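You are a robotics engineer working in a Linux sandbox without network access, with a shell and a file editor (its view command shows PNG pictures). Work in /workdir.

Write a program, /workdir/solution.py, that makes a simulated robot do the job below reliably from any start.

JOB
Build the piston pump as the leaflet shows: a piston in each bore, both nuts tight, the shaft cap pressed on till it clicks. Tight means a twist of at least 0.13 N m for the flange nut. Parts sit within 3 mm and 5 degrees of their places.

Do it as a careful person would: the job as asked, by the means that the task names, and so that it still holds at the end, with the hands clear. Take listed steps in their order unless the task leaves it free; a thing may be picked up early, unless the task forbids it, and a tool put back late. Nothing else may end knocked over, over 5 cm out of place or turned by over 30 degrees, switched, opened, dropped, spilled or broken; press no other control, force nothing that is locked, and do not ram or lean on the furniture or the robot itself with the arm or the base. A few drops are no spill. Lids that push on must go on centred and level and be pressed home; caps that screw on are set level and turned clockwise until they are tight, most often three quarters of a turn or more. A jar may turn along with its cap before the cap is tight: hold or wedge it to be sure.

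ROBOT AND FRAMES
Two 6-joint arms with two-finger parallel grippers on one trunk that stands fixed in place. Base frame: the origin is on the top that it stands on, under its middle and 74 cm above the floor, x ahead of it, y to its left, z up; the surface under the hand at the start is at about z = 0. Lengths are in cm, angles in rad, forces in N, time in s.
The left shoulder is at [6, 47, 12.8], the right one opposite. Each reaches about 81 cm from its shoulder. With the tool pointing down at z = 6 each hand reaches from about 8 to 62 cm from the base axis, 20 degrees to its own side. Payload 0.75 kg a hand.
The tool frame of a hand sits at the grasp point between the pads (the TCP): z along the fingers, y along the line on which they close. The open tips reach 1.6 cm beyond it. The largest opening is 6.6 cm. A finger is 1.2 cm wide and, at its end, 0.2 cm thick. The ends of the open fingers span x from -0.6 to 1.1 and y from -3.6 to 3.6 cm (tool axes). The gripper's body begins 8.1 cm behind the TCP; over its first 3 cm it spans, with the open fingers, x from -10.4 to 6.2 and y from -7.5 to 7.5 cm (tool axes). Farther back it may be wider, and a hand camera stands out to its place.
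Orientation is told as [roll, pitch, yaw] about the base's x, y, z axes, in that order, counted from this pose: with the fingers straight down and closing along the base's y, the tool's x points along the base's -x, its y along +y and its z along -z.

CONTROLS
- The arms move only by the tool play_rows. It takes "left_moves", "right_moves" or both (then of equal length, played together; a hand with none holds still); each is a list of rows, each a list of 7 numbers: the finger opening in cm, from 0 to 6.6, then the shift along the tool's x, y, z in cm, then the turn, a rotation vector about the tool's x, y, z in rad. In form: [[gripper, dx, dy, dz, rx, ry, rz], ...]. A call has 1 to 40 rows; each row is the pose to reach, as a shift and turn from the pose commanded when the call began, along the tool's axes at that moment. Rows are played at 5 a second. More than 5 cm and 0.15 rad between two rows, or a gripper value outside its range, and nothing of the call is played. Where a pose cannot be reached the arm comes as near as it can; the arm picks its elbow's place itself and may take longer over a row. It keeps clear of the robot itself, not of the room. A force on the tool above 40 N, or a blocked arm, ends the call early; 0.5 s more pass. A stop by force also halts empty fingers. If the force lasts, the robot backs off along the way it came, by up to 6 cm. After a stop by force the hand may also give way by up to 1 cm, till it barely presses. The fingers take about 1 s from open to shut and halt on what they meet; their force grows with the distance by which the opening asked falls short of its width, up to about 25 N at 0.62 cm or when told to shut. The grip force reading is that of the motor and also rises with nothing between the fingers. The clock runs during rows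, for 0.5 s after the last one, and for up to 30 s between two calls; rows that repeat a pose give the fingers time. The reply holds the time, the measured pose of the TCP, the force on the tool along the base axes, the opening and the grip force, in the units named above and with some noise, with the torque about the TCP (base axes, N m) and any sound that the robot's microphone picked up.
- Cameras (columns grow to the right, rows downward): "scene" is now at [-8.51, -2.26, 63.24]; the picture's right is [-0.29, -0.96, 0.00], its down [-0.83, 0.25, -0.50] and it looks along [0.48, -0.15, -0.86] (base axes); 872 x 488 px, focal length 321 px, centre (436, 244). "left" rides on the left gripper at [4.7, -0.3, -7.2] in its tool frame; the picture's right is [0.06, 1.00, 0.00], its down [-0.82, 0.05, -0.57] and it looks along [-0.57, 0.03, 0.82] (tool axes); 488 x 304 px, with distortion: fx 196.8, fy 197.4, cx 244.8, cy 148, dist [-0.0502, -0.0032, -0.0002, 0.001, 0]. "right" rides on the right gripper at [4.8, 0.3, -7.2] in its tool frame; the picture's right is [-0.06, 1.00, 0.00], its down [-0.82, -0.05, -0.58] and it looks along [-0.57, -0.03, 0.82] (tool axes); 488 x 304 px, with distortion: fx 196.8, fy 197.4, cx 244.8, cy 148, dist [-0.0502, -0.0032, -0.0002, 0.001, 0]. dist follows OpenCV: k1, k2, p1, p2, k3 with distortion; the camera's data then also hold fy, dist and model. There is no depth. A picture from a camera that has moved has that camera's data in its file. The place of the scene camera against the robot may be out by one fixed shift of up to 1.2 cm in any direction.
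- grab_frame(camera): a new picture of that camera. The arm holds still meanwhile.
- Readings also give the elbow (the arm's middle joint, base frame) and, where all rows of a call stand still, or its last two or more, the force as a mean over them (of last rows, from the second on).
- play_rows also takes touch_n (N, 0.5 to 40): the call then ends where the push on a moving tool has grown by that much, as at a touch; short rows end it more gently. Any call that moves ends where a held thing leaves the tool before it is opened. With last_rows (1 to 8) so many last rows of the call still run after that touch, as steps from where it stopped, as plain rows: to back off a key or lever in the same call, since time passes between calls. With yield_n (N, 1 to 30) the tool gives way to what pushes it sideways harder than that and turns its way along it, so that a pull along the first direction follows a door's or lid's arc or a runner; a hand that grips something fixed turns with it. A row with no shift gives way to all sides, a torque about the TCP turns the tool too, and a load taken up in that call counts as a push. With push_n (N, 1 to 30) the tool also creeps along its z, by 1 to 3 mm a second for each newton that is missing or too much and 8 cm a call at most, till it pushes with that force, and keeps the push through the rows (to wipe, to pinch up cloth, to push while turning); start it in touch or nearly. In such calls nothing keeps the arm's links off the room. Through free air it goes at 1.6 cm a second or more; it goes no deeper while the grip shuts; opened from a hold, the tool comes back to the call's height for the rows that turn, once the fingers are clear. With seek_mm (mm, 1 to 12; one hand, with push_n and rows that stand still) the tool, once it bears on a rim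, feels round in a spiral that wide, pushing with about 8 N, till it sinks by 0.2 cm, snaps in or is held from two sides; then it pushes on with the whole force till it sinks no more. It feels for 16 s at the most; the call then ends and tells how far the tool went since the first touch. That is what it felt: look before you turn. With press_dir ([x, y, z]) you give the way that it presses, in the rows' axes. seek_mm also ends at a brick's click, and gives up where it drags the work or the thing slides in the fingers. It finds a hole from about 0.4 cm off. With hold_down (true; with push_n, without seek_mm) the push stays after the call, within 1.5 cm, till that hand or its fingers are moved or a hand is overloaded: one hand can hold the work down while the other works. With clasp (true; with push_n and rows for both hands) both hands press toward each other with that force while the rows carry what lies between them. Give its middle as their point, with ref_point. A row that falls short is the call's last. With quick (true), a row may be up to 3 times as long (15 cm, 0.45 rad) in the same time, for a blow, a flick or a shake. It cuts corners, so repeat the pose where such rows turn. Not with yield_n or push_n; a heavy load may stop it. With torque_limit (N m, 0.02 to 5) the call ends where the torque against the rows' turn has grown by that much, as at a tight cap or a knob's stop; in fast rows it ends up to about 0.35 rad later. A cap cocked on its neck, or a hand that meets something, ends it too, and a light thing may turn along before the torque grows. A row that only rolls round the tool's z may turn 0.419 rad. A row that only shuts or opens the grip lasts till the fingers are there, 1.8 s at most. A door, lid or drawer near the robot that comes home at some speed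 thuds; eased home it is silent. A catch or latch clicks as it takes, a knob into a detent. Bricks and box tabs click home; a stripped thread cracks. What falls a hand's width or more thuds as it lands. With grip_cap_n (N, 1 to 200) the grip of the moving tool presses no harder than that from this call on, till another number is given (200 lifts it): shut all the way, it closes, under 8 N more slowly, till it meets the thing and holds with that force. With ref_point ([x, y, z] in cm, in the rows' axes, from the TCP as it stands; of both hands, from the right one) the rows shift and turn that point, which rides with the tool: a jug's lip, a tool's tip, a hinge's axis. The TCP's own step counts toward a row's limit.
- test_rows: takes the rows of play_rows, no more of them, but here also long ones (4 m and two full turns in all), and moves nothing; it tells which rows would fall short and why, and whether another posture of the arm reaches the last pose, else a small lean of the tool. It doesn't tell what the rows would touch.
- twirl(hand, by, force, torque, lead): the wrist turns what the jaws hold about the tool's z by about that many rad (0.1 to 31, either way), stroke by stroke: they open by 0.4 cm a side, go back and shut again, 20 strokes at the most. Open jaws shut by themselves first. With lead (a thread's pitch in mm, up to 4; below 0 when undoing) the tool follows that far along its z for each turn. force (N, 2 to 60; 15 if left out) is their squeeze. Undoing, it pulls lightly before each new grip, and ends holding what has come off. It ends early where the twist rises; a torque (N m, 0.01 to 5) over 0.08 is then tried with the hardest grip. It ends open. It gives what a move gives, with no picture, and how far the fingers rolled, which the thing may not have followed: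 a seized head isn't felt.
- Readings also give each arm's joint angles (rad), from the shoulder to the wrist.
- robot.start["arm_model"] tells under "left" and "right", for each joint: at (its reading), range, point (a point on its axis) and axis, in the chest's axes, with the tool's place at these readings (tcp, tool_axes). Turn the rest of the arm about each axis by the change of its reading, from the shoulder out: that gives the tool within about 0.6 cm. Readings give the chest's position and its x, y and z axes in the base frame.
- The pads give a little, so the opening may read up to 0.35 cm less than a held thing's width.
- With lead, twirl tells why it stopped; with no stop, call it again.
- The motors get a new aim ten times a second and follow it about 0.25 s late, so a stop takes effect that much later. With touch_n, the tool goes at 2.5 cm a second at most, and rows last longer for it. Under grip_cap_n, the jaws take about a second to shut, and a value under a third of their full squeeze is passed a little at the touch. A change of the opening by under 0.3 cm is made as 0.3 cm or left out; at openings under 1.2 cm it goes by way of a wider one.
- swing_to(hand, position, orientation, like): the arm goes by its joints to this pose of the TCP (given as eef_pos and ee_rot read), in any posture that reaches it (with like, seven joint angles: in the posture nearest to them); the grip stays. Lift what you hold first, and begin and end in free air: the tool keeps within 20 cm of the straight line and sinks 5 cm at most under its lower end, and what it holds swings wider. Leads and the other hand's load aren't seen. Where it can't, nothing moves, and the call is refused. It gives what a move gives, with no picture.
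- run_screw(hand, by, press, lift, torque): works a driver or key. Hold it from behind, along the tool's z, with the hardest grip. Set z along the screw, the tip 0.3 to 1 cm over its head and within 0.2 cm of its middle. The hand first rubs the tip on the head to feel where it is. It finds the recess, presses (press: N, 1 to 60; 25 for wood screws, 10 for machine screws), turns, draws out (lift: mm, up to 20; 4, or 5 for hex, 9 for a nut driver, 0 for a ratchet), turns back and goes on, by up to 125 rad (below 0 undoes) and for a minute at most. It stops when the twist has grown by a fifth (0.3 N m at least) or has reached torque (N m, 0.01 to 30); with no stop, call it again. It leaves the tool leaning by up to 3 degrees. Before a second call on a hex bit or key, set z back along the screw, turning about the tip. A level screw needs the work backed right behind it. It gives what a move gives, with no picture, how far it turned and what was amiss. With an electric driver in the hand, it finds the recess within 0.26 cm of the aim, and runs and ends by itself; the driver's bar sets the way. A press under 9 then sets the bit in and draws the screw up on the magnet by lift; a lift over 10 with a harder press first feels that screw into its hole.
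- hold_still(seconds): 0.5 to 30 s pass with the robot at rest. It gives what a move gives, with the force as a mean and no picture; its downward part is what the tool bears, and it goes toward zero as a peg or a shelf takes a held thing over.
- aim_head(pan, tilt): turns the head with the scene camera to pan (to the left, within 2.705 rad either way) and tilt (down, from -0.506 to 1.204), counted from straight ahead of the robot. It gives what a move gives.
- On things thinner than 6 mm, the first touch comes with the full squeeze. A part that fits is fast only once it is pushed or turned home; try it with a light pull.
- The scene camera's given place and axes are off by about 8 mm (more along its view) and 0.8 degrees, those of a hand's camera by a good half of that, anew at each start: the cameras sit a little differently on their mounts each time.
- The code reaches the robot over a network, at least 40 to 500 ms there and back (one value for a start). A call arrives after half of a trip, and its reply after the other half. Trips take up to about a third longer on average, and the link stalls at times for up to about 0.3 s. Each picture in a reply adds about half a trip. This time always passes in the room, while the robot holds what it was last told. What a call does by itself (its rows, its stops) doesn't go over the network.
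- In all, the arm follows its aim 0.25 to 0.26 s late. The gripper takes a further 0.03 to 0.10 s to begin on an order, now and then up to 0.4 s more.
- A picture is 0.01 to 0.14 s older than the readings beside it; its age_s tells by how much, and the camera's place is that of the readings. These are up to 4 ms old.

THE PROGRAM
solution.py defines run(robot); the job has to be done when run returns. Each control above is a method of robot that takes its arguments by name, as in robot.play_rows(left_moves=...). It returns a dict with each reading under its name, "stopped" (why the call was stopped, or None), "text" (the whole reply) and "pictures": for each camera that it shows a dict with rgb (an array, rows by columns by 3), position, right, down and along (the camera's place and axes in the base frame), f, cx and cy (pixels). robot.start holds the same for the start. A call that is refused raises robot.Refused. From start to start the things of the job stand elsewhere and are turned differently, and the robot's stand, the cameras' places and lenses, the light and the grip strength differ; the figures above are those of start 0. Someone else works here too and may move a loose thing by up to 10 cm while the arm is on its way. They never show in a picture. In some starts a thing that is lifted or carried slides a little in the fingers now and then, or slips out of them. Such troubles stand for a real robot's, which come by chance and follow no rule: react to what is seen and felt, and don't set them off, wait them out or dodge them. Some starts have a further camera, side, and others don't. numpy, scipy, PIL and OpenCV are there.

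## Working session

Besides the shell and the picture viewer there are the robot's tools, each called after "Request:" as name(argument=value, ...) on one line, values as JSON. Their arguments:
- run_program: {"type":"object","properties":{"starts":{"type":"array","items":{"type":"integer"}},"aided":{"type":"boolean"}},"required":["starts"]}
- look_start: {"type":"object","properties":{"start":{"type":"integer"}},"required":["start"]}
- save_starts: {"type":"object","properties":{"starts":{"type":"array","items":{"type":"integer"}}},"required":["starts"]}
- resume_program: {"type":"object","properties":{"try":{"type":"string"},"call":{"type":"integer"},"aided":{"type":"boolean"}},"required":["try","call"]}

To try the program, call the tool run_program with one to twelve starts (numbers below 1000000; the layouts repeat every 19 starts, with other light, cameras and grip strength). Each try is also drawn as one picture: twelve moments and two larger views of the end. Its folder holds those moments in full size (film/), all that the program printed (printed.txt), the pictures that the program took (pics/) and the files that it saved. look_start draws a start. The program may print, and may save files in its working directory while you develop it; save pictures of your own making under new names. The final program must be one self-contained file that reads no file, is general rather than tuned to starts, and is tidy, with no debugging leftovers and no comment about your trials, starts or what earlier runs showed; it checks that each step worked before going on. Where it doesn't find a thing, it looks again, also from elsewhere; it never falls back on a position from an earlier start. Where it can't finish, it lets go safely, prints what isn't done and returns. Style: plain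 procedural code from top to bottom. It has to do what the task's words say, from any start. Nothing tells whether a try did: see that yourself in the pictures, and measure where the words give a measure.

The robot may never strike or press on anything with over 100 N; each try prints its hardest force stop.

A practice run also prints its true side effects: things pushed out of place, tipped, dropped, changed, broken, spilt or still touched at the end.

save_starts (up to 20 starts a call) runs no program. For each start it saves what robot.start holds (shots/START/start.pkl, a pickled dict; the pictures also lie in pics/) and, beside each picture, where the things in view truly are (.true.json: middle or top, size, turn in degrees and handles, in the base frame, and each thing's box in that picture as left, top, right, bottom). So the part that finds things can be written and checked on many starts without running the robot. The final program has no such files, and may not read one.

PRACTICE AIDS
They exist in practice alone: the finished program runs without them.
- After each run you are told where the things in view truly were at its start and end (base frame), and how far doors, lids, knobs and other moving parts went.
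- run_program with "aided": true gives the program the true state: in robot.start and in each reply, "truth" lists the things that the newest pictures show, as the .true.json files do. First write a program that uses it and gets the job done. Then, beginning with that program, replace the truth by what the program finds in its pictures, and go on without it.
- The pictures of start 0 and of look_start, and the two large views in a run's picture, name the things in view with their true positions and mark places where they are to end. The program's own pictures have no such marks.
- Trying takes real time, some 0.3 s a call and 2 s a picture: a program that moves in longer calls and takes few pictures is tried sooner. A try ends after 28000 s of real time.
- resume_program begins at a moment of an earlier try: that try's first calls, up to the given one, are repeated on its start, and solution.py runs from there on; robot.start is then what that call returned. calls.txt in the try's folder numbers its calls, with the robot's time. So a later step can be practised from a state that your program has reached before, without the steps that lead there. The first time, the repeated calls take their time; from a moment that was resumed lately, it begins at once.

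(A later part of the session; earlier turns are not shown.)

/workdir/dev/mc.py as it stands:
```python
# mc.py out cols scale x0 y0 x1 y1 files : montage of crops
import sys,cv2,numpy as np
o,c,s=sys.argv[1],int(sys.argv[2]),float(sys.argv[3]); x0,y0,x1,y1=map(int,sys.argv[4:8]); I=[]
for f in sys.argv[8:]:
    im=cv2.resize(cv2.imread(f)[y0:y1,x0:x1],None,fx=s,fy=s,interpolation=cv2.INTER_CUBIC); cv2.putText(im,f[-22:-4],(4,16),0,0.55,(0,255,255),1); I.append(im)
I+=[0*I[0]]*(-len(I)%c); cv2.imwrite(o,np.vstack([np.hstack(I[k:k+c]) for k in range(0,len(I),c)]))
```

Request:
run_program(starts=[140,141,142,143,144,145,146,147,148,149,150,151])

```text
start 140: the program ran to its end; ended at 1760 s after 993 calls; force stops 1, the hardest at 44 N; side effects: none; picture: runs/084_start140/film.png
truly, at the start (base frame, cm): valve plate middle [37.0, 20.9, 2.7], turned -61.0 degrees; cylinder barrel middle [25.8, -19.5, 2.5], turned -121.0 degrees; guide collar middle [15.0, -21.7, 1.9], turned -119.0 degrees; retainer plate middle [41.2, 13.5, 2.6], turned -61.0 degrees; piston middle [7.3, 24.3, 3.6], turned -91.0 degrees; piston middle [7.3, 20.3, 3.6], turned -91.0 degrees; piston middle [7.2, 16.3, 3.6], turned -91.0 degrees; piston middle [7.2, 12.3, 3.6], turned -91.0 degrees; piston middle [11.3, 22.2, 3.6], turned -91.0 degrees; piston middle [11.2, 18.2, 3.6], turned -91.0 degrees; piston middle [11.2, 14.2, 3.6], turned -91.0 degrees; drive shaft middle [9.7, -31.3, 6.6], turned -119.0 degrees; thrust plate middle [45.4, 6.1, 2.7], turned -61.0 degrees; shaft bearing middle [12.2, -26.4, 1.8], turned -119.0 degrees; pump housing middle [40.2, -23.3, 4.9], turned -84.0 degrees; flange nut middle [10.8, -19.4, 1.9], turned -119.0 degrees
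truly, at the end (base frame, cm): drive shaft middle [28.5, -4.9, 11.0], turned -139.0 degrees; pump housing middle [28.6, -5.0, 8.9], turned -90.0 degrees; flange nut middle [28.5, -11.8, 5.9], turned -128.0 degrees; flange nut middle [28.5, 1.8, 5.9], turned -158.0 degrees; shaft cap middle [28.5, -4.9, 15.8], turned -161.0 degrees
32 FOUND shaft rack None [ 10.47 -25.42   0.    -0.    -0.    -2.08]
240 STOPPED 240 stopped in row 10 (right hand): the force on the tool passed its limit at 44 N (the readin
936 MISHAP nut 2 ['fit_nut', 'tighten', 'check_nut'] [28.53  1.81  5.37]
941 FOUND nut 2 base [28.51  1.78  5.23 -0.01 -0.02 -1.64]
990 TEXT heard: snap
993 END OK

start 141: the program ran to its end; ended at 1611 s after 881 calls; force stops 0; side effects: none; picture: runs/084_start141/film.png
truly, at the start (base frame, cm): valve plate middle [44.0, 32.8, 2.7], turned -96.0 degrees; cylinder barrel middle [18.5, -1.9, 2.5], turned -83.0 degrees; guide collar middle [16.6, -22.9, 1.9], turned -91.0 degrees; retainer plate middle [43.1, 24.4, 2.6], turned -96.0 degrees; piston middle [8.0, 19.5, 3.6], turned -90.0 degrees; piston middle [12.1, 29.5, 3.6], turned -90.0 degrees; piston middle [12.1, 25.5, 3.6], turned -90.0 degrees; piston middle [12.1, 21.5, 3.6], turned -90.0 degrees; drive shaft middle [16.4, -33.9, 6.6], turned -91.0 degrees; thrust plate middle [42.3, 15.9, 2.7], turned -96.0 degrees; shaft bearing middle [16.3, -28.4, 1.8], turned -91.0 degrees; pump housing middle [45.5, -20.4, 4.9], turned -99.0 degrees; flange nut middle [11.8, -22.9, 1.9], turned -91.0 degrees; flange nut middle [11.7, -27.9, 1.9], turned -91.0 degrees; shaft cap middle [11.4, -32.9, 2.2], turned -91.0 degrees; shaft holder middle [14.3, -28.4, 2.0], turned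 -91.0 degrees
truly, at the end (base frame, cm): valve plate middle [28.5, 5.0, 4.3], turned -90.0 degrees; cylinder barrel middle [28.5, 5.0, 7.1], turned -91.0 degrees; retainer plate middle [28.5, 5.0, 9.8], turned -143.0 degrees; piston middle [26.5, 5.5, 8.1], turned -65.0 degrees; drive shaft middle [28.5, 5.0, 11.0], turned -108.0 degrees; thrust plate middle [28.5, 5.0, 10.7], turned -129.0 degrees; shaft bearing middle [28.5, 5.0, 11.6], turned -8.0 degrees; pump housing middle [28.5, 5.0, 8.9], turned -89.0 degrees; flange nut middle [28.5, -1.8, 5.9], turned -68.0 degrees; flange nut middle [28.5, 11.8, 5.9], turned -36.0 degrees; shaft cap middle [28.5, 5.0, 15.8], turned 30.0 degrees; shaft holder middle [14.3, -28.5, 2.0], turned -91.0 degrees; plate holder middle [43.1, 24.4, 1.4], turned -96.0 degrees
35 FOUND piston rack None [10.43 25.39  0.   -0.    0.   -1.57]
37 FOUND barrel None [19.2  -1.98 -0.    0.    0.    0.37]
878 TEXT heard: snap
881 END OK

start 142: the program ran to its end; ended at 1727 s after 884 calls; force stops 0; side effects: none; picture: runs/084_start142/film.png
truly, at the start (base frame, cm): valve plate middle [44.4, 19.5, 2.7], turned -88.0 degrees; cylinder barrel middle [12.1, -10.7, 2.5], turned -94.0 degrees; guide collar middle [10.2, -21.4, 1.9], turned -57.0 degrees; retainer plate middle [44.7, 11.0, 2.6], turned -88.0 degrees; piston middle [19.8, 20.0, 3.6], turned -64.0 degrees; piston middle [21.6, 16.4, 3.6], turned -64.0 degrees; piston middle [23.3, 12.9, 3.6], turned -64.0 degrees; piston middle [25.1, 9.3, 3.6], turned -64.0 degrees; piston middle [24.3, 20.0, 3.6], turned -64.0 degrees; piston middle [26.0, 16.4, 3.6], turned -64.0 degrees; piston middle [27.8, 12.8, 3.6], turned -64.0 degrees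; drive shaft middle [16.1, -30.7, 6.6], turned -57.0 degrees; thrust plate middle [45.0, 2.5, 2.7], turned -88.0 degrees; shaft bearing middle [13.0, -26.2, 1.8], turned -57.0 degrees; pump housing middle [47.0, -25.9, 4.9], turned -83.0 degrees; flange nut middle [6.1, -24.0, 1.9], turned -57.0 degrees
truly, at the end (base frame, cm): valve plate middle [28.5, -5.1, 4.3], turned -90.0 degrees; cylinder barrel middle [28.5, -5.0, 7.1], turned -93.0 degrees; guide collar middle [28.6, -5.0, 9.3], turned -65.0 degrees; retainer plate middle [28.5, -5.0, 9.8], turned -93.0 degrees; piston middle [30.6, -4.6, 8.1], turned -69.0 degrees; piston middle [29.5, -3.1, 8.1], turned -67.0 degrees; piston middle [27.7, -3.1, 8.1], turned -64.0 degrees; piston middle [26.5, -4.4, 8.1], turned -75.0 degrees; piston middle [28.4, -7.1, 8.1], turned -85.0 degrees; piston middle [30.1, -6.4, 8.1], turned -79.0 degrees; drive shaft middle [28.5, -5.0, 11.0], turned -61.0 degrees; thrust plate middle [28.6, -5.0, 10.7], turned -118.0 degrees; shaft bearing middle [28.5, -5.0, 11.6], turned -95.0 degrees; pump housing middle [28.6, -5.0, 8.9], turned -90.0 degrees; flange nut middle [28.5, -11.8, 5.9], turned -68.0 degrees; flange nut middle [28.5, 1.8, 5.9], turned -34.0 degrees
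32 FOUND shaft rack None [ 10.78 -26.89   0.     0.     0.    -1.  ]
482 STOPPED 482 stopped in row 6 (right hand): the held thing left the tool; the commanded pose is now the
482 MISHAP bearing ['slide', 'follow', 'send'] [ 12.38 -26.09   5.07]
487 FOUND bearing shaft rack [ 12.48 -26.2    1.2    0.     0.    -1.01]
881 TEXT heard: snap
884 END OK

start 143: the program ran to its end; ended at 1043 s after 607 calls; force stops 4, the hardest at 64 N; side effects: none; picture: runs/084_start143/film.png
truly, at the start (base frame, cm): valve plate middle [46.4, 33.8, 2.7], turned -95.0 degrees; cylinder barrel middle [20.3, -10.8, 2.5], turned -121.0 degrees; guide collar middle [22.3, -22.0, 1.9], turned -109.0 degrees; retainer plate middle [45.7, 25.4, 2.6], turned -95.0 degrees; piston middle [18.3, 25.4, 3.6], turned -113.0 degrees; piston middle [16.7, 21.7, 3.6], turned -113.0 degrees; piston middle [15.2, 18.0, 3.6], turned -113.0 degrees; piston middle [13.6, 14.3, 3.6], turned -113.0 degrees; piston middle [21.2, 22.0, 3.6], turned -113.0 degrees; piston middle [19.6, 18.3, 3.6], turned -113.0 degrees; piston middle [18.1, 14.6, 3.6], turned -113.0 degrees; drive shaft middle [18.7, -32.4, 6.6], turned -109.0 degrees; thrust plate middle [44.9, 16.9, 2.7], turned -95.0 degrees; shaft bearing middle [20.4, -27.1, 1.8], turned -109.0 degrees; pump housing middle [44.5, -24.1, 4.9], turned -100.0 degrees; flange nut middle [17.8, -20.4, 1.9], turned -109.0 degrees
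truly, at the end (base frame, cm): valve plate middle [28.5, 5.0, 4.3], turned -90.0 degrees; cylinder barrel middle [28.5, 4.9, 7.1], turned -142.0 degrees; guide collar middle [28.5, 5.0, 9.3], turned -101.0 degrees; retainer plate middle [40.9, 12.7, 1.1], turned 93.0 degrees; piston middle [16.3, 33.7, 0.7], turned -130.0 degrees; piston middle [15.9, 22.6, 3.6], turned -107.0 degrees; piston middle [15.6, 18.6, 3.6], turned -84.0 degrees; piston middle [13.5, 24.9, 1.6], turned -123.0 degrees; piston middle [20.1, 24.3, 3.6], turned -84.0 degrees; piston middle [19.7, 20.3, 3.6], turned -107.0 degrees; piston middle [19.4, 16.3, 3.6], turned -85.0 degrees; drive shaft middle [18.7, -32.4, 6.6], turned -109.0 degrees; thrust plate middle [44.9, 16.9, 2.7], turned -95.0 degrees; shaft bearing middle [20.4, -27.1, 1.8], turned -109.0 degrees; pump housing middle [44.5, -24.1, 4.9], turned -100.0 degrees; flange nut middle [17.8, -20.4, 1.9], turned -109.0 degrees
Stopped by Stuck('the piston 1 could not be brought to its place'). Not done: piston in bore 1, piston in bore 6, piston in bore 2, piston in bore 5, piston in bore 7, piston in bore 3, shaft, thrust plate, bearing, housing, nuts, cap
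551 MISHAP piston 1 [] [23.18 36.42  4.52]
569 FOUND piston 1 None [16.56 23.56  1.95 -2.15  0.13  2.18]
576 MISHAP piston 1 ['stand_up', 'carry', 'take'] [16.54 23.58  2.  ]
588 FOUND piston 1 None [20.47 31.4   0.64 -2.05  0.39  2.14]
596 MISHAP piston 1 [] [20.44 31.38  4.34]
606 FAIL piston in bore 1 Stuck('the piston 1 could not be brought to its place') [('fit_pistons', 2171), ('press_in', 2153), ('install', 2093)]
607 END OK

start 144: the program ran to its end; ended at 1343 s after 840 calls; force stops 0; side effects: none; picture: runs/084_start144/film.png
truly, at the start (base frame, cm): valve plate middle [47.9, 23.3, 2.7], turned -100.0 degrees; cylinder barrel middle [13.6, -22.4, 2.5], turned -87.0 degrees; guide collar middle [28.6, -26.1, 1.9], turned -100.0 degrees; retainer plate middle [46.4, 15.0, 2.6], turned -100.0 degrees; piston middle [22.8, 23.3, 3.6], turned -53.0 degrees; piston middle [25.2, 20.1, 3.6], turned -53.0 degrees; piston middle [27.6, 16.9, 3.6], turned -53.0 degrees; piston middle [30.0, 13.7, 3.6], turned -53.0 degrees; piston middle [27.2, 24.1, 3.6], turned -53.0 degrees; piston middle [29.6, 20.9, 3.6], turned -53.0 degrees; piston middle [32.0, 17.7, 3.6], turned -53.0 degrees; drive shaft middle [26.7, -36.9, 6.6], turned -100.0 degrees; thrust plate middle [44.9, 6.6, 2.7], turned -100.0 degrees; shaft bearing middle [27.4, -31.5, 1.8], turned -100.0 degrees; pump housing middle [41.1, -31.3, 4.9], turned -62.0 degrees; flange nut middle [23.9, -25.3, 1.9], turned -100.0 degrees
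truly, at the end (base frame, cm): cylinder barrel middle [28.5, -5.0, 7.1], turned -92.0 degrees; guide collar middle [28.5, -4.9, 9.3], turned -84.0 degrees; retainer plate middle [28.5, -4.9, 9.8], turned -144.0 degrees; drive shaft middle [28.5, -5.0, 11.0], turned -64.0 degrees; thrust plate middle [28.5, -5.0, 10.7], turned -143.0 degrees; shaft bearing middle [28.5, -4.9, 11.6], turned -73.0 degrees; pump housing middle [28.5, -5.0, 8.9], turned -90.0 degrees; flange nut middle [28.5, -11.8, 5.9], turned -69.0 degrees; flange nut middle [28.5, 1.8, 5.9], turned -112.0 degrees; shaft cap middle [28.5, -4.9, 15.8], turned -54.0 degrees; shaft holder middle [25.4, -31.2, 2.0], turned -100.0 degrees
837 TEXT heard: snap
840 END OK

start 145: the program ran to its end; ended at 1392 s after 841 calls; force stops 0; side effects: none; picture: runs/084_start145/film.png
truly, at the start (base frame, cm): valve plate middle [46.2, 25.2, 2.7], turned -83.0 degrees; cylinder barrel middle [18.4, -13.2, 2.5], turned -128.0 degrees; guide collar middle [26.1, -30.6, 1.9], turned -128.0 degrees; retainer plate middle [47.2, 16.7, 2.6], turned -83.0 degrees; piston middle [14.4, 24.9, 3.6], turned -75.0 degrees; piston middle [15.4, 21.1, 3.6], turned -75.0 degrees; piston middle [16.5, 17.2, 3.6], turned -75.0 degrees; piston middle [17.6, 13.4, 3.6], turned -75.0 degrees; piston middle [18.8, 24.1, 3.6], turned -75.0 degrees; piston middle [19.8, 20.2, 3.6], turned -75.0 degrees; piston middle [20.9, 16.4, 3.6], turned -75.0 degrees; drive shaft middle [19.4, -39.2, 6.6], turned -128.0 degrees; thrust plate middle [48.2, 8.3, 2.7], turned -83.0 degrees; shaft bearing middle [22.6, -34.8, 1.8], turned -128.0 degrees; pump housing middle [38.9, -30.3, 4.9], turned -83.0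 degrees; flange nut middle [22.4, -27.6, 1.9], turned -128.0 degrees
truly, at the end (base frame, cm): valve plate middle [28.5, -5.0, 4.3], turned -90.0 degrees; cylinder barrel middle [28.5, -5.0, 7.1], turned -142.0 degrees; guide collar middle [28.5, -5.0, 9.3], turned -113.0 degrees; retainer plate middle [28.5, -5.0, 9.8], turned -90.0 degrees; drive shaft middle [28.5, -5.0, 11.0], turned -99.0 degrees; thrust plate middle [28.5, -5.0, 10.7], turned -115.0 degrees; shaft bearing middle [28.5, -5.0, 11.6], turned -103.0 degrees; pump housing middle [28.5, -5.1, 8.9], turned -90.0 degrees; flange nut middle [28.5, -11.8, 5.9], turned -67.0 degrees; flange nut middle [28.5, 1.8, 5.9], turned -111.0 degrees; shaft cap middle [28.5, -5.0, 15.8], turned -115.0 degrees; shaft holder middle [21.0, -33.6, 2.0], turned -128.0 degrees
32 FOUND shaft rack None [ 21.4  -33.61  -0.    -0.    -0.    -2.24]
838 TEXT heard: snap
841 END OK

start 146: the program ran to its end; ended at 1428 s after 858 calls; force stops 0; side effects: none; picture: runs/084_start146/film.png
truly, at the start (base frame, cm): valve plate middle [42.3, 18.6, 2.7], turned -78.0 degrees; cylinder barrel middle [15.8, -10.1, 2.5], turned -100.0 degrees; guide collar middle [15.9, -22.4, 1.9], turned -86.0 degrees; retainer plate middle [44.2, 10.3, 2.6], turned -78.0 degrees; piston middle [26.8, 22.2, 3.6], turned -104.0 degrees; piston middle [25.9, 18.3, 3.6], turned -104.0 degrees; piston middle [24.9, 14.4, 3.6], turned -104.0 degrees; piston middle [24.0, 10.5, 3.6], turned -104.0 degrees; piston middle [30.3, 19.3, 3.6], turned -104.0 degrees; piston middle [29.3, 15.4, 3.6], turned -104.0 degrees; piston middle [28.4, 11.5, 3.6], turned -104.0 degrees; drive shaft middle [16.6, -33.4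, 6.6], turned -86.0 degrees; thrust plate middle [46.0, 2.0, 2.7], turned -78.0 degrees; shaft bearing middle [16.0, -27.9, 1.8], turned -86.0 degrees; pump housing middle [39.6, -19.1, 4.9], turned -78.0 degrees; flange nut middle [11.1, -22.7, 1.9], turned -86.0 degrees
truly, at the end (base frame, cm): valve plate middle [28.5, -5.0, 4.3], turned -89.0 degrees; cylinder barrel middle [28.5, -5.0, 7.1], turned -90.0 degrees; guide collar middle [28.5, -5.0, 9.3], turned -98.0 degrees; retainer plate middle [28.5, -4.9, 9.8], turned -89.0 degrees; piston middle [29.4, -3.1, 8.1], turned -124.0 degrees; piston middle [27.6, -3.1, 8.1], turned -112.0 degrees; piston middle [26.5, -4.5, 8.1], turned -120.0 degrees; piston middle [26.9, -6.3, 8.1], turned -117.0 degrees; piston middle [28.5, -7.1, 8.1], turned -123.0 degrees; piston middle [30.2, -6.3, 8.1], turned -112.0 degrees; piston middle [30.5, -4.5, 8.1], turned -105.0 degrees; drive shaft middle [28.5, -5.0, 11.0], turned -77.0 degrees; thrust plate middle [28.5, -5.0, 10.8], turned -72.0 degrees; shaft bearing middle [28.5, -5.0, 11.6], turned -101.0 degrees; pump housing middle [28.6, -5.0, 8.9], turned -90.0 degrees; flange nut middle [28.5, -11.8, 5.9], turned -73.0 degrees
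665 MISHAP shaft rack ['carry', 'take', 'check_place'] [ 13.09 -28.28  -0.01]
669 FOUND nut 2 shaft rack [ 10.58 -27.92   1.19  -0.    -0.    -1.54]
671 MISHAP nut 2 ['carry', 'take', 'check_place'] [ 10.55 -27.92   1.19]
681 FOUND nut 2 None [ 14.91 -22.25   1.09   0.02  -0.     0.52]
855 TEXT heard: snap
858 END OK

start 147: the program ran to its end; ended at 1499 s after 868 calls; force stops 0; side effects: none; picture: runs/084_start147/film.png
truly, at the start (base frame, cm): valve plate middle [39.0, 23.7, 2.7], turned -66.0 degrees; cylinder barrel middle [21.6, -19.7, 2.5], turned -105.0 degrees; guide collar middle [19.9, -35.0, 1.9], turned -56.0 degrees; retainer plate middle [42.4, 16.0, 2.6], turned -66.0 degrees; piston middle [16.6, 20.2, 3.6], turned -123.0 degrees; drive shaft middle [26.1, -44.1, 6.6], turned -56.0 degrees; thrust plate middle [45.9, 8.2, 2.7], turned -66.0 degrees; shaft bearing middle [22.8, -39.6, 1.8], turned -56.0 degrees; pump housing middle [37.4, -26.1, 4.9], turned -81.0 degrees; flange nut middle [16.0, -37.6, 1.9], turned -56.0 degrees; flange nut middle [18.7, -41.8, 1.9], turned -56.0 degrees; plate holder middle [42.4, 16.0, 1.4], turned -66.0 degrees; piston holder middle [12.8, 17.9, 1.5], turned -123.0 degrees; leaflet middle [65.2, -16.2, 13.3], turned -98.0 degrees; shaft holder middle [21.2, -40.7, 2.0], turned -56.0 degrees
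truly, at the end (base frame, cm): drive shaft middle [28.5, -5.0, 11.0], turned -15.0 degrees; pump housing middle [28.6, -5.0, 8.9], turned -90.0 degrees; flange nut middle [28.5, -11.8, 5.9], turned -155.0 degrees; flange nut middle [28.5, 1.8, 5.9], turned 23.0 degrees; shaft cap middle [28.5, -4.9, 15.8], turned 3.0 degrees; shaft holder middle [21.2, -40.7, 2.0], turned -56.0 degrees
32 FOUND shaft rack None [ 21.75 -40.65  -0.     0.     0.    -0.97]
40 STOPPED 40 stopped in row 6 (left hand): the held thing left the tool; the commanded pose is now the 
40 MISHAP valve plate ['slide', 'follow', 'send'] [39.31 24.23  5.97]
45 FOUND valve plate plate rack [39.28 24.15  2.4  -0.   -0.   -1.14]
865 TEXT heard: snap
868 END OK

start 148: the program ran to its end; ended at 1619 s after 878 calls; force stops 0; side effects: none; picture: runs/084_start148/film.png
truly, at the start (base frame, cm): valve plate middle [41.5, 29.1, 2.7], turned -97.0 degrees; cylinder barrel middle [13.6, -21.4, 2.5], turned -77.0 degrees; guide collar middle [25.6, -31.2, 1.9], turned -92.0 degrees; retainer plate middle [40.5, 20.6, 2.6], turned -97.0 degrees; piston middle [17.7, 19.1, 3.6], turned -128.0 degrees; piston middle [15.2, 15.9, 3.6], turned -128.0 degrees; piston middle [12.8, 12.8, 3.6], turned -128.0 degrees; piston middle [10.3, 9.6, 3.6], turned -128.0 degrees; piston middle [19.6, 15.1, 3.6], turned -128.0 degrees; piston middle [17.2, 11.9, 3.6], turned -128.0 degrees; piston middle [14.7, 8.7, 3.6], turned -128.0 degrees; drive shaft middle [25.2, -42.2, 6.6], turned -92.0 degrees; thrust plate middle [39.5, 12.2, 2.7], turned -97.0 degrees; shaft bearing middle [25.2, -36.7, 1.8], turned -92.0 degrees; pump housing middle [43.9, -19.7, 4.9], turned -58.0 degrees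; flange nut middle [20.8, -31.0, 1.9], turned -92.0 degrees
truly, at the end (base frame, cm): drive shaft middle [28.5, -5.0, 11.0], turned -40.0 degrees; pump housing middle [28.5, -5.1, 8.9], turned -90.0 degrees; flange nut middle [28.5, -11.8, 5.9], turned -73.0 degrees; flange nut middle [28.5, 1.8, 5.9], turned -97.0 degrees; shaft cap middle [28.5, -4.9, 15.8], turned -50.0 degrees; shaft holder middle [23.2, -36.6, 2.0], turned -92.0 degrees; plate holder middle [40.5, 20.7, 1.4], turned -97.0 degrees
32 FOUND shaft rack None [ 23.53 -36.62   0.     0.     0.    -1.61]
224 MISHAP piston 6 ['press_in', 'press', 'check_seats'] 
228 FOUND piston 6 barrel [28.86 -7.07  7.76 -0.01 -0.01  0.34]
875 TEXT heard: snap
878 END OK

start 149: the program ran to its end; ended at 1438 s after 886 calls; force stops 0; side effects: none; picture: runs/084_start149/film.png
truly, at the start (base frame, cm): valve plate middle [46.2, 30.4, 2.7], turned -89.0 degrees; cylinder barrel middle [12.6, -20.5, 2.5], turned -77.0 degrees; guide collar middle [26.2, -24.2, 1.9], turned -80.0 degrees; retainer plate middle [46.4, 21.9, 2.6], turned -89.0 degrees; piston middle [14.2, 14.9, 3.6], turned -89.0 degrees; piston middle [14.3, 10.9, 3.6], turned -89.0 degrees; piston middle [14.3, 6.9, 3.6], turned -89.0 degrees; piston middle [14.4, 2.9, 3.6], turned -89.0 degrees; piston middle [18.2, 13.0, 3.6], turned -89.0 degrees; piston middle [18.3, 9.0, 3.6], turned -89.0 degrees; piston middle [18.3, 5.0, 3.6], turned -89.0 degrees; drive shaft middle [28.2, -35.0, 6.6], turned -80.0 degrees; thrust plate middle [46.6, 13.4, 2.7], turned -89.0 degrees; shaft bearing middle [27.0, -29.6, 1.8], turned -80.0 degrees; pump housing middle [42.6, -32.0, 4.9], turned -107.0 degrees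; flange nut middle [21.5, -25.0, 1.9], turned -80.0 degrees
truly, at the end (base frame, cm): valve plate middle [28.5, -5.0, 4.3], turned -91.0 degrees; cylinder barrel middle [28.5, -5.0, 7.1], turned -90.0 degrees; guide collar middle [28.5, -5.0, 9.3], turned -76.0 degrees; retainer plate middle [28.5, -5.0, 9.8], turned -142.0 degrees; piston middle [30.5, -4.5, 8.1], turned -81.0 degrees; piston middle [29.4, -3.1, 8.1], turned -72.0 degrees; piston middle [27.6, -3.1, 8.1], turned -102.0 degrees; piston middle [26.4, -4.5, 8.1], turned -107.0 degrees; piston middle [26.9, -6.3, 8.1], turned -86.0 degrees; piston middle [28.5, -7.1, 8.1], turned -107.0 degrees; piston middle [30.1, -6.3, 8.1], turned -101.0 degrees; drive shaft middle [28.5, -5.0, 11.0], turned -46.0 degrees; thrust plate middle [28.5, -5.0, 10.7], turned -108.0 degrees; shaft bearing middle [28.5, -4.9, 11.6], turned -53.0 degrees; pump housing middle [28.6, -5.0, 8.9], turned -90.0 degrees; flange nut middle [28.5, -11.8, 5.9], turned -72.0 degrees
883 TEXT heard: snap
886 END OK

start 150: the program ran to its end; ended at 1457 s after 917 calls; force stops 0; side effects: none; picture: runs/084_start150/film.png
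truly, at the start (base frame, cm): valve plate middle [44.0, 23.7, 2.7], turned -95.0 degrees; cylinder barrel middle [25.3, -22.6, 2.5], turned -67.0 degrees; guide collar middle [13.7, -19.4, 1.9], turned -98.0 degrees; retainer plate middle [43.3, 15.2, 2.6], turned -95.0 degrees; piston middle [16.8, 19.9, 3.6], turned -88.0 degrees; piston middle [16.9, 15.9, 3.6], turned -88.0 degrees; piston middle [17.0, 11.9, 3.6], turned -88.0 degrees; drive shaft middle [12.2, -30.3, 6.6], turned -98.0 degrees; thrust plate middle [42.6, 6.8, 2.7], turned -95.0 degrees; shaft bearing middle [12.7, -24.9, 1.8], turned -98.0 degrees; pump housing middle [46.7, -25.0, 4.9], turned -97.0 degrees; flange nut middle [8.9, -18.8, 1.9], turned -98.0 degrees; flange nut middle [8.2, -23.7, 1.9], turned -98.0 degrees; shaft cap middle [7.4, -28.7, 2.2], turned -98.0 degrees; plate holder middle [43.3, 15.2, 1.4], turned -95.0 degrees; piston holder middle [14.9, 15.8, 1.5], turned -88.0 degrees
truly, at the end (base frame, cm): drive shaft middle [28.5, -5.0, 11.0], turned -111.0 degrees; pump housing middle [28.5, -4.9, 8.9], turned -90.0 degrees; flange nut middle [28.5, -11.8, 5.9], turned -146.0 degrees; flange nut middle [28.5, 1.8, 5.9], turned -154.0 degrees; shaft cap middle [28.5, -5.0, 15.8], turned -122.0 degrees
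22 TEXT right hand out of reach, approached as far as the arm can: row 1 (row 1: the arm is stretched; short
24 TEXT right hand out of reach, approached as far as the arm can: row 1 (row 1: the arm is stretched; short
33 FOUND barrel None [ 25.22 -23.22  -0.01  -0.    -0.     0.61]
872 MISHAP cap ['carry', 'take', 'check_place'] [  7.19 -29.08   1.16]
880 FOUND cap None [  9.97 -23.47   1.14  -0.01   0.02   0.01]
914 TEXT heard: snap
917 END OK

start 151: the program ran to its end; ended at 1505 s after 917 calls; force stops 0; side effects: none; picture: runs/084_start151/film.png
truly, at the start (base frame, cm): valve plate middle [33.3, -33.5, 2.7], turned 117.0 degrees; cylinder barrel middle [27.8, 13.4, 2.5], turned 133.0 degrees; guide collar middle [9.7, 20.3, 1.9], turned 112.0 degrees; retainer plate middle [29.4, -26.0, 2.6], turned 117.0 degrees; piston middle [45.5, -4.9, 3.6], turned 154.0 degrees; piston middle [41.9, -3.1, 3.6], turned 154.0 degrees; piston middle [38.3, -1.4, 3.6], turned 154.0 degrees; piston middle [34.7, 0.4, 3.6], turned 154.0 degrees; piston middle [41.9, -7.6, 3.6], turned 154.0 degrees; piston middle [38.4, -5.9, 3.6], turned 154.0 degrees; piston middle [34.8, -4.1, 3.6], turned 154.0 degrees; drive shaft middle [5.6, 30.5, 6.6], turned 112.0 degrees; thrust plate middle [25.4, -18.4, 2.7], turned 117.0 degrees; shaft bearing middle [7.9, 25.5, 1.8], turned 112.0 degrees; pump housing middle [-8.0, 14.6, 4.9], turned 165.0 degrees; flange nut middle [14.2, 22.1, 1.9], turned 112.0 degrees
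truly, at the end (base frame, cm): drive shaft middle [18.7, -2.5, 11.0], turned 112.0 degrees; pump housing middle [18.7, -2.5, 8.9], turned 135.0 degrees; flange nut middle [13.9, 2.3, 5.9], turned 154.0 degrees; flange nut middle [23.5, -7.3, 5.9], turned 86.0 degrees; shaft cap middle [18.7, -2.5, 15.8], turned 122.0 degrees; plate holder middle [29.4, -26.0, 1.4], turned 117.0 degrees
32 FOUND shaft rack None [ 9.31 26.33  0.    0.    0.    1.96]
861 MISHAP cap ['carry', 'put', 'insert'] [18.33 -2.14 17.41]
880 FOUND cap None [29.1   6.31 -0.05  0.01  0.    0.04]
914 TEXT heard: snap
917 END OK
```

```bash
cd /workdir/dev; grep -n '!!\|^STEP' /workdir/runs/084_start143/trace.txt | cut -c1-170 | head -70
```

```text
133:!! FOUND plate rack None [46.28 24.19  0.02 -0.    0.   -1.66]
136:STEP 0 valve plate
197:STEP 1 barrel
255:STEP 2 collar
318:STEP 3 retainer
380:STEP 4 piston in bore 1
591:!! MISHAP piston 1 ['press_in', 'press', 'check_seats'] 
658:!! FOUND piston 1 None [39.44  7.24  0.66 -1.82  0.68  1.93]
678:!! MISHAP piston 1 [] [39.68  7.73  4.29]
725:!! FOUND piston 1 None [26.13 30.08  0.68 -1.77  0.72  1.91]
749:!! MISHAP piston 1 [] [26.03 30.04  4.54]
796:!! FOUND piston 1 None [21.82 31.26  0.65 -1.69  0.8   1.85]
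820:!! MISHAP piston 1 [] [21.8  31.32  4.44]
871:!! FOUND piston 1 None [21.8  31.35  0.57 -1.66  0.81  1.83]
891:!! MISHAP piston 1 [] [21.74 31.33  4.35]
938:!! FOUND piston 1 None [22.15 34.41  0.62 -1.77  0.63  1.87]
950:!! TEXT left hand out of reach, approached as far as the arm can: row 7 (row 7: the arm would meet the robot
952:!! TEXT left hand out of reach, approached as far as the arm can: row 8 (row 8: the arm would meet the robot
954:!! TEXT left hand out of reach, approached as far as the arm can: row 8 (row 8: the arm would meet the robot
956:!! TEXT left hand out of reach, approached as far as the arm can: row 8 (row 8: the arm would meet the robot
958:!! TEXT left hand out of reach, approached as far as the arm can: row 8 (row 8: the arm would meet the robot
960:!! TEXT left hand out of reach, approached as far as the arm can: row 8 (row 8: the arm would meet the robot
962:!! TEXT left hand out of reach, approached as far as the arm can: row 8 (row 8: the arm would meet the robot
965:!! MISHAP piston 1 ['stand_up', 'bring_out', 'take'] [22.15 34.41  0.66]
1006:!! FOUND piston 1 None [22.16 34.38  0.56 -1.76  0.72  1.91]
1026:!! MISHAP piston 1 [] [22.01 34.24  4.35]
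1073:!! FOUND piston 1 None [19.35 33.92  0.6  -1.71  0.78  1.86]
1093:!! MISHAP piston 1 [] [19.21 33.64  4.36]
1140:!! FOUND piston 1 None [19.27 33.93  0.61 -1.72  0.7   1.8 ]
1161:!! MISHAP piston 1 [] [19.15 33.86  4.46]
1209:!! FOUND piston 1 None [26.47 16.    0.62 -1.22  1.2   1.35]
1229:!! MISHAP piston 1 [] [26.23 16.02  4.4 ]
1281:!! FOUND piston 1 None [34.82 16.22  0.7  -1.78  0.72  1.91]
1297:!! STOPPED 434 stopped in row 16 (left hand): the force on the tool passed its limit at 47 N (the reading
1299:!! STOPPED 435 stopped (left hand): the force on the tool passed its limit at 49 N (the readings are from
1301:!! STOPPED 437 stopped (left hand): the force on the tool passed its limit at 64 N (the readings are from
1303:!! STOPPED 439 stopped (left hand): the force on the tool passed its limit at 47 N (the readings are from
1315:!! REFUSED swing_to it found no way there; nothing moved
1340:!! STOPPED 454 stopped in row 6 (left hand): the held thing left the tool; the commanded pose is now the 
1341:!! MISHAP piston 1 ['lower', 'follow', 'send'] [17.06 25.58  0.96]
1384:!! FOUND piston 1 None [16.26 23.68  1.97 -2.2   0.03  2.23]
1400:!! MISHAP piston 1 ['stand_up', 'carry', 'take'] [16.27 23.79  2.16]
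1703:!! FOUND piston 1 None [23.21 36.44  0.6  -1.86  0.61  2.01]
1725:!! MISHAP piston 1 [] [23.18 36.42  4.52]
1790:!! FOUND piston 1 None [16.56 23.56  1.95 -2.15  0.13  2.18]
1804:!! MISHAP piston 1 ['stand_up', 'carry', 'take'] [16.54 23.58  2.  ]
1867:!! FOUND piston 1 None [20.47 31.4   0.64 -2.05  0.39  2.14]
1891:!! MISHAP piston 1 [] [20.44 31.38  4.34]
1905:!! FAIL piston in bore 1 Stuck('the piston 1 could not be brought to its place') [('fit_pistons', 2171), ('press_in', 2153), ('install', 2093)]
1908:!! END OK
```

View /workdir/runs/084_start143/film.png

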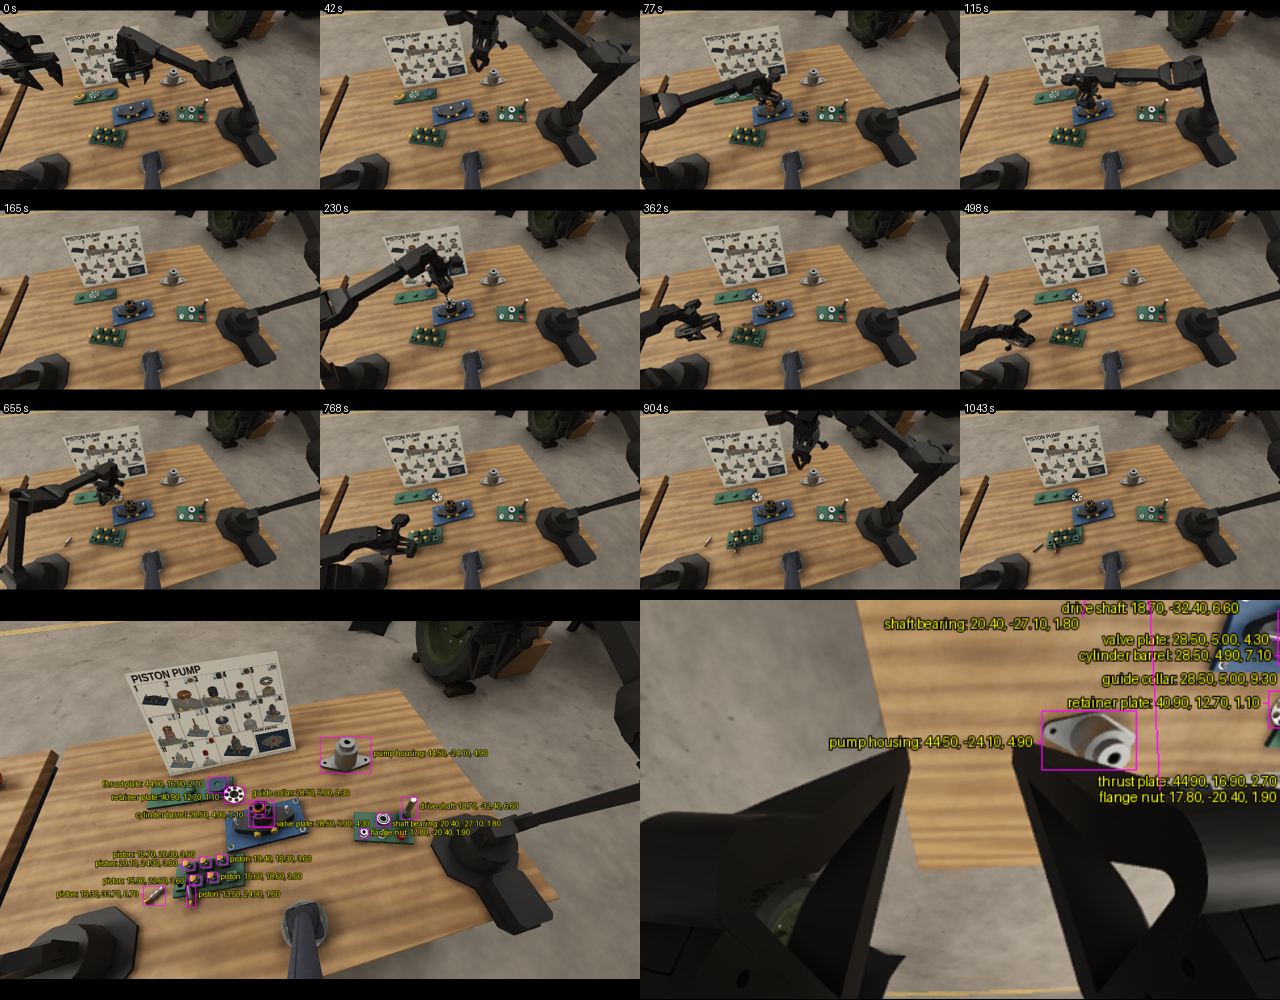

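```bash
cd /workdir/dev; sed -n 340,592p /workdir/runs/084_start143/trace.txt | grep -v "fit base\|fit ev\|fingers\|piston rack\|fit barrel\|fit collar" | sed 's/  */ /g' | cut -c1-130 | awk 'NR<=200'
```

```text
 fit retainer 0.69/1.00 [ 0. 0.02 -0.05 0.01 -0.01 0. ]
 fit retainer 0.69/1.00 [ 0. 0.02 -0.06 0.01 -0.01 0. ]
 hold True [-0.45 0.01 -1.6 0. -0.01 -1.2 ]
PUT retainer barrel [ 0. 0. 4.9 -0. -0. -2.69]
 travel 111 left [29.22 3.19 14.6 ] miss [-0.02 -0.18 -0.09] t 180.4
 look 112 left
 fit retainer 0.71/1.00 [-0. 0. -0.01 0. 0.01 0. ]
 fit retainer 0.71/1.00 [ 0. 0. -0.02 0.01 0.01 0. ]
 fit retainer 0.72/1.00 [-0. 0. -0.02 0.01 0.01 0.01]
 hold True [-0.45 0.01 -1.61 0.01 -0. -1.19]
 dive 113 [0.2 0.2 1. ] rot [ 3. 1. -5.] n 1 trim [-1. 2. 1. 1. 0. 4.]
 look 114 left
 fit retainer 0.73/1.00 [ 0. 0. 0. -0. 0. 0.]
 fit retainer 0.73/1.00 [ 0. -0. 0. 0. 0.01 0. ]
 fit retainer 0.73/1.00 [ 0. -0. 0. 0. 0.01 0. ]
 hold True [-0.45 0.01 -1.61 0.01 -0. -1.19]
 dive 115 [-0.4 -0.5 0.4] rot [-1. 2. 2.] n 2 trim [-0. 2. 0. -0. -1. 4.]
 dive 116 [ 0.4 -0.8 0.5] rot [3. 2. 2.] n 2 trim [-0. 2. 0. -0. -1. 4.]
 look 117 left
 fit retainer 0.78/1.00 [-0. -0. 0.01 0. 0. -0. ]
 fit retainer 0.78/1.00 [-0. -0. 0.01 0. 0. -0. ]
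 fit retainer 0.78/1.00 [-0. -0. 0.01 0. 0. -0. ]
 hold True [-0.46 0.01 -1.61 0.01 -0. -1.19]
 grip 118 6.6 -> width 6.59 force 0.1
 slide 119 [29.11 3.07 14.3 ]
 look 120 left
 fit retainer 0.84/1.00 [ 0.08 0.03 0.11 0.01 0. -0.01]
 fit retainer 0.87/1.00 [ 0.07 0.02 0.15 0.01 0.01 -0.01]
 fit retainer 0.87/1.00 [-0. -0. 0.02 0. 0. 0. ]
 rests retainer [ 0.11 0.04 0.09 0.01 0. -0. ]
== checkpoint s3 call 120 t 189.9 cpu 17
STEP 4 piston in bore 1
TAKE piston 1 left tilt 0.00 [18.78 24.17 1.22]
 travel 121 left [18.95 23.84 14.13] miss [-0.11 0.1 -0.03] t 193.1
 look 122 left
 fit piston 1 0.56/0.69 [ 0.08 0.04 -0.08 0. -0. -0. ]
 fit piston 1 0.56/0.69 [ 0.09 0.06 -0.08 0.01 -0.01 -0. ]
 dive 123 [-0.4 0.7 0.6] rot [ 0. 1. -3.] n 1 trim [-2. 3. -2. -2. -1. 2.]
 look 124 left
 fit piston 1 0.66/0.72 [-0.01 0. -0.06 -0. 0. 0. ]
 fit piston 1 0.66/0.72 [-0.01 0. -0.06 -0. 0. 0. ]
 dive 125 [ 1.7 -0.8 -0.8] rot [2. 0. 4.] n 2 trim [-1. 0. -0. -1. 1. 1.]
 dive 126 [ 0.4 -0.4 0.7] rot [-2. 3. -1.] n 3 trim [ 0. 0. 0. -3. 0. 3.]
 grip 127 0 -> width 1.25 force 27.0
 slide 128 [18.97 23.79 10.07]
 look 129 left
 fit piston 1 0.49/0.83 [ 0.03 0.09 -0.06 0.01 0. -0. ]
 fit piston 1 0.50/0.83 [ 0.05 0.11 -0.12 0. 0.01 -0. ]
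 fit piston 1 0.51/0.83 [ 0.06 0.11 -0.16 0. 0.01 0. ]
 hold True [-0.29 0.02 -5.02 0.01 0. -0.9 ]
PUT piston 1 barrel [ 2.1 0. 1.1 -0. -0. -2.24]
 travel 130 left [31.23 3.83 18.02] miss [-0.02 -0.14 -0.12] t 207.4
 look 131 left
 fit retainer 0.90/0.90 [ 0.01 -0.01 0.03 0. -0. 0. ]
 fit piston 1 0.56/0.81 [ 0. 0.03 -0.03 0. 0. 0. ]
 fit piston 1 0.57/0.81 [ 0.01 0.03 -0.06 0. 0. 0. ]
 fit piston 1 0.57/0.81 [ 0.01 0.04 -0.08 0. 0. -0. ]
 hold True [-0.26 0.04 -5.05 0.01 0. -0.9 ]
 dive 132 [0.1 1.2 0.9] rot [4. 5. 1.] n 1 trim [-2. 5. -5. -2. 6. -3.]
 look 133 left
 fit retainer 0.88/0.79 [-0. -0.01 0.02 0. -0. 0. ]
 fit piston 1 0.56/0.80 [-0.01 -0. 0. -0. 0. -0. ]
 fit piston 1 0.57/0.80 [-0.02 -0.01 0.02 0. 0. -0. ]
 fit piston 1 0.57/0.80 [-0.02 -0.01 0.02 -0. 0.01 -0.01]
 hold True [-0.27 0.04 -5.05 0.01 0. -0.9 ]
 dive 134 [0.3 0.1 0.1] rot [ 2. -2. -1.] n 2 trim [-3. 5. -4. -0. 5. -3.]
 look 136 left
 fit retainer 0.86/0.71 [-0.04 0. 0.01 0. -0. 0. ]
 tilt 0.003
 look 138 left
 fit retainer 0.85/0.71 [-0.04 -0. 0.01 0. -0.01 0. ]
 tilt 0.006
 look 140 left
 fit retainer 0.86/0.70 [-0.01 -0.02 0. 0.01 -0.01 0. ]
 tilt 0.003
 look 142 left
 fit retainer 0.85/0.70 [-0.01 -0.02 0. 0.01 -0.01 0. ]
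 tilt 0.003
 look 144 left
 fit retainer 0.84/0.70 [-0.02 -0. 0.01 0. -0.01 0.01]
 tilt 0.009
 look 146 left
 fit retainer 0.84/0.70 [-0.02 -0.01 0.02 0. -0.02 0.01]
 tilt 0.012
 grip 148 3.0 -> width 3.04 force 0.1
 slide 149 [31.11 3.89 17.93]
 rests piston 1 [-0. -0. 4. 0. -0. -0.]
TAKE piston 4 left tilt 0.00 [14.18 13.1 1.22]
 travel 150 left [14.26 12.74 14.13] miss [-0.04 0.07 0.04] t 233.0
 look 151 left
 fit piston 4 0.58/0.68 [ 0.03 -0.01 -0.05 -0. 0.01 0. ]
 fit piston 4 0.59/0.68 [ 0.02 -0.01 -0.06 -0. 0.01 -0. ]
 dive 152 [ 0.7 -0.3 0.8] rot [-2. -3. 4.] n 3 trim [-0. -0. 2. -2. -2. 1.]
 look 153 left
 fit piston 4 0.61/0.71 [-0.01 0. -0.05 0. 0. 0. ]
 fit piston 4 0.63/0.71 [-0.01 -0. -0.05 0. 0. 0. ]
 dive 154 [-0.2 0.5 1.1] rot [-0. 1. -0.] n 4 trim [-1. 1. 2. -2. -2. 1.]
 grip 155 0 -> width 1.27 force 26.8
 slide 156 [14.23 12.59 10.19]
 look 157 left
 fit piston 4 0.58/0.86 [ 0.13 0.06 -0.08 0.01 -0.01 0. ]
 fit piston 4 0.59/0.86 [ 0.15 0.07 -0.15 0.01 -0.01 0. ]
 fit piston 4 0.61/0.86 [ 0.15 0.07 -0.17 0.01 -0.01 0.01]
 hold True [-0.35 0. -5.09 0.01 -0. -0.6 ]
PUT piston 4 barrel [-1.89 0.91 1.1 -0. -0. -1.94]
 travel 158 left [27.2 3.86 18.08] miss [ 0.15 -0.03 -0.06] t 244.1
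 look 159 left
 fit retainer 0.88/0.50 [ 0.05 -0. 0.01 0. 0. 0.01]
 fit piston 4 0.50/0.88 [ 0.02 0. -0.04 -0. 0. 0. ]
 fit piston 4 0.52/0.88 [ 0.04 0.01 -0.12 -0.01 0. 0. ]
 fit piston 4 0.53/0.88 [ 0.07 0.02 -0.23 -0.01 0.01 0. ]
 hold True [-0.34 -0. -5.13 0.01 -0. -0.6 ]
 dive 160 [ 0.4 -1.5 1.6] rot [ 2. -1. 3.] n 3 trim [-2. 5. -3. 0. 4. -4.]
 look 161 left
 fit retainer 0.87/0.45 [ 0. 0. 0. 0. 0. -0.]
 fit piston 4 0.55/0.88 [ 0. -0. -0.02 -0. 0. 0. ]
 fit piston 4 0.58/0.88 [ 0.02 0. -0.08 -0. 0. -0. ]
 fit piston 4 0.58/0.88 [-0.36 -0.1 -0.29 -0.04 0.15 -0.01]
 hold True [-0.34 -0. -5.14 0. 0. -0.6 ]
 dive 162 [ 0. -1. -0.] rot [-0. -1. -1.] n 4 trim [-1. 5. -2. 0. 4. -3.]
 dive 163 [-0.4 -0.5 -0.6] rot [-2. 1. -1.] n 5 trim [-1. 4. -3. -0. 4. -2.]
 dive 164 [ 0.6 -0.4 0.5] rot [1. 2. 0.] n 6 trim [ 0. 4. -2. -1. 3. -1.]
 dive 165 [ 0.3 -0.3 0.9] rot [2. 0. 1.] n 7 trim [ 0. 4. -1. -0. 3. -2.]
 look 168 left
 fit retainer 0.86/0.40 [ 0.01 -0.01 0.03 0.03 0.02 -0. ]
 tilt 0.030
 grip 169 3.0 -> width 2.96 force 0.1
 slide 170 [27.17 3.82 18.19]
 rests piston 4 [-0. 0. 4. -0. -0. -0.]
PRESS ['piston 1', 'piston 4']
 travel 171 left [29.12 3.82 19.53] miss [-0.12 -0.13 -0.13] t 267.7
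 look 172 left
 fit LOSE piston 1
 fit retainer 0.72/0.83 [-0.02 -0.02 0.01 0. -0. 0. ]
 fit piston 1 0.38/0.56 [-0.03 -0.15 -0.02 0.02 -0.01 -0.03]
 fit piston 1 0.34/0.55 [-0.04 -0.15 -0.87 0.01 -0.01 -0.03]
 fit piston 1 0.43/0.66 [-0.07 0.03 -0.61 -0.01 -0.01 0.01]
 fit piston 1 0.63/0.75 [-0.16 -0.13 0.73 0.01 -0.04 -0.06]
 fit piston 1 0.64/0.81 [-0.14 -0.06 -0.11 0.01 -0.05 -0.08]
 onseat piston 1 True [-0.14 -0.04 3.89 0.01 -0.05 -0.07]
 fit LOSE piston 4
 fit retainer 0.74/0.83 [ 0. -0. 0.01 -0. -0. 0. ]
 fit piston 4 0.44/0.55 [-0.09 -0.16 0.01 0.01 -0.02 0.03]
 fit piston 4 0.40/0.66 [-0.16 -0.17 -0.13 -0.01 0.02 0.04]
 fit piston 4 0.40/0.67 [-0.08 -0.06 -0.45 -0.02 0.03 0.02]
 fit piston 4 0.33/0.75 [ 0.13 0.04 -0.46 -0.04 0.01 0.04]
 fit piston 4 0.61/0.92 [-0.18 -0.19 -0.38 0.14 0.16 0.38]
 onseat piston 4 True [-0.16 -0.12 3.63 0.15 0.16 0.34]
 pressed inf
TAKE piston 4 left tilt 0.00 [26.94 4.05 9.33]
 travel 173 left [28.29 3.64 18.66] miss [ 0.06 -0.01 -0.2 ] t 272.6
 look 174 left
 fit piston 4 0.61/0.81 [ 0.14 0.07 0.01 -0. 0.01 -0.01]
 fit piston 4 0.62/0.81 [ 0.15 0.06 -0.03 -0. 0.01 -0. ]
 dive 175 [ 0.2 -0.3 -0.4] rot [ 2. 1. -2.] n 1 trim [ 1. 1. -3. 1. 4. 2.]
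 look 176 left
 fit piston 4 0.57/0.81 [ 0.01 0.01 0.03 0. -0. -0.01]
 fit piston 4 0.57/0.81 [-0.01 0.05 0.18 -0. 0. -0. ]
 dive 177 [1.4 0.5 1.7] rot [5. 4. 4.] n 2 trim [ 1. 1. 1. -0. 4. 0.]
 dive 178 [-0.1 0.6 1.6] rot [5. 3. 2.] n 3 trim [ 1. 3. 0. -0. 5. -1.]
 grip 179 0 -> width 1.16 force 26.7
 slide 180 [28.22 3.9 17.59]
 look 181 left
 fit piston 4 0.53/0.76 [ 0.02 -0.13 0.08 -0.02 -0. -0. ]
 fit piston 4 0.54/0.76 [ 0.01 -0.12 0.11 -0.02 -0.01 -0. ]
 fit piston 4 0.51/0.76 [ 0.15 -0.27 -0.98 -0.19 -0.16 0.02]
 hold True [-0.21 -0.1 -4.73 -0.03 -0.02 0.75]
PUT piston 4 barrel [-1.89 0.91 1.1 0. 0. -0.45]
 travel 182 left [27.21 3.91 17.71] miss [-0.08 0.04 0.08] t 285.6
 look 183 left
 fit retainer 0.27/0.51 [-0.06 -0.04 -0.02 0. -0. 0. ]
 fit piston 4 0.55/0.82 [-0.01 -0.01 0.01 -0. -0. -0. ]
 fit piston 4 0.55/0.82 [-0.01 -0.01 0.02 -0.01 -0. 0. ]
 fit piston 4 0.55/0.82 [-0.01 -0.02 0.03 -0.01 -0. 0. ]
 hold True [-0.2 -0.12 -4.72 -0.03 -0.02 0.75]
 dive 184 [-0.2 -0.2 -0.9] rot [-1. -1. -2.] n 3 trim [ 0. 4. -2. -0. 4. -1.]
 look 185 left
 fit retainer 0.21/0.37 [-0.03 -0.02 -0. 0. 0. -0. ]
 fit piston 4 0.48/0.81 [-0. -0. 0. -0. 0. 0.]
 fit piston 4 0.49/0.81 [-0.01 -0.01 0.02 -0. 0. 0. ]
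 fit piston 4 0.49/0.81 [-0.02 -0.03 0.01 -0.01 0. 0. ]
 hold True [-0.2 -0.12 -4.71 -0.03 -0.02 0.75]
 dive 186 [-0.1 -0.2 0.3] rot [ 4. -1. -0.] n 4 trim [-0. 6. -4. 0. 5. -1.]
 look 189 left
 fit retainer 0.49/0.33 [-0.32 0.04 0.33 0.13 0.11 0.02]
 tilt 0.172
 grip 190 3.0 -> width 3.06 force 0.0
 slide 191 [27.22 3.93 17.66]
 rests piston 4 [-0. -0. 4. -0. 0. -0.]
PRESS ['piston 1', 'piston 4']
 travel 192 left [28.96 3.72 19.53] miss [ 0.12 -0.09 -0.04] t 302.2
 look 193 left
 fit LOSE piston 1
 fit retainer 0.25/0.85 [-0.1 -0.19 0.01 0. -0. 0.08]
 fit piston 1 0.40/0.58 [-0.08 0.06 -0. -0.02 -0.01 0.01]
 fit piston 1 0.36/0.57 [-0.09 0.12 -0.62 -0.02 -0.01 0.02]
 fit piston 1 0.37/0.67 [-0.01 0.25 -0.5 -0.04 -0.02 0.04]
 fit piston 1 0.23/0.76 [-0.04 -0.11 0.24 -0. -0.02 0. ]
 fit piston 1 0.28/0.82 [-0.01 0.31 -0.15 -0.16 0.07 0.25]
 onseat piston 1 False 
```

```bash
cd /workdir/runs/084_start143; python3 /workdir/dev/mc.py /tmp/m.jpg 4 1.15 370 40 710 400 o161.jpg o168.jpg o172.jpg o174.jpg o176.jpg o181.jpg o183.jpg o185.jpg o189.jpg o193.jpg
```

```text
(no output)
```

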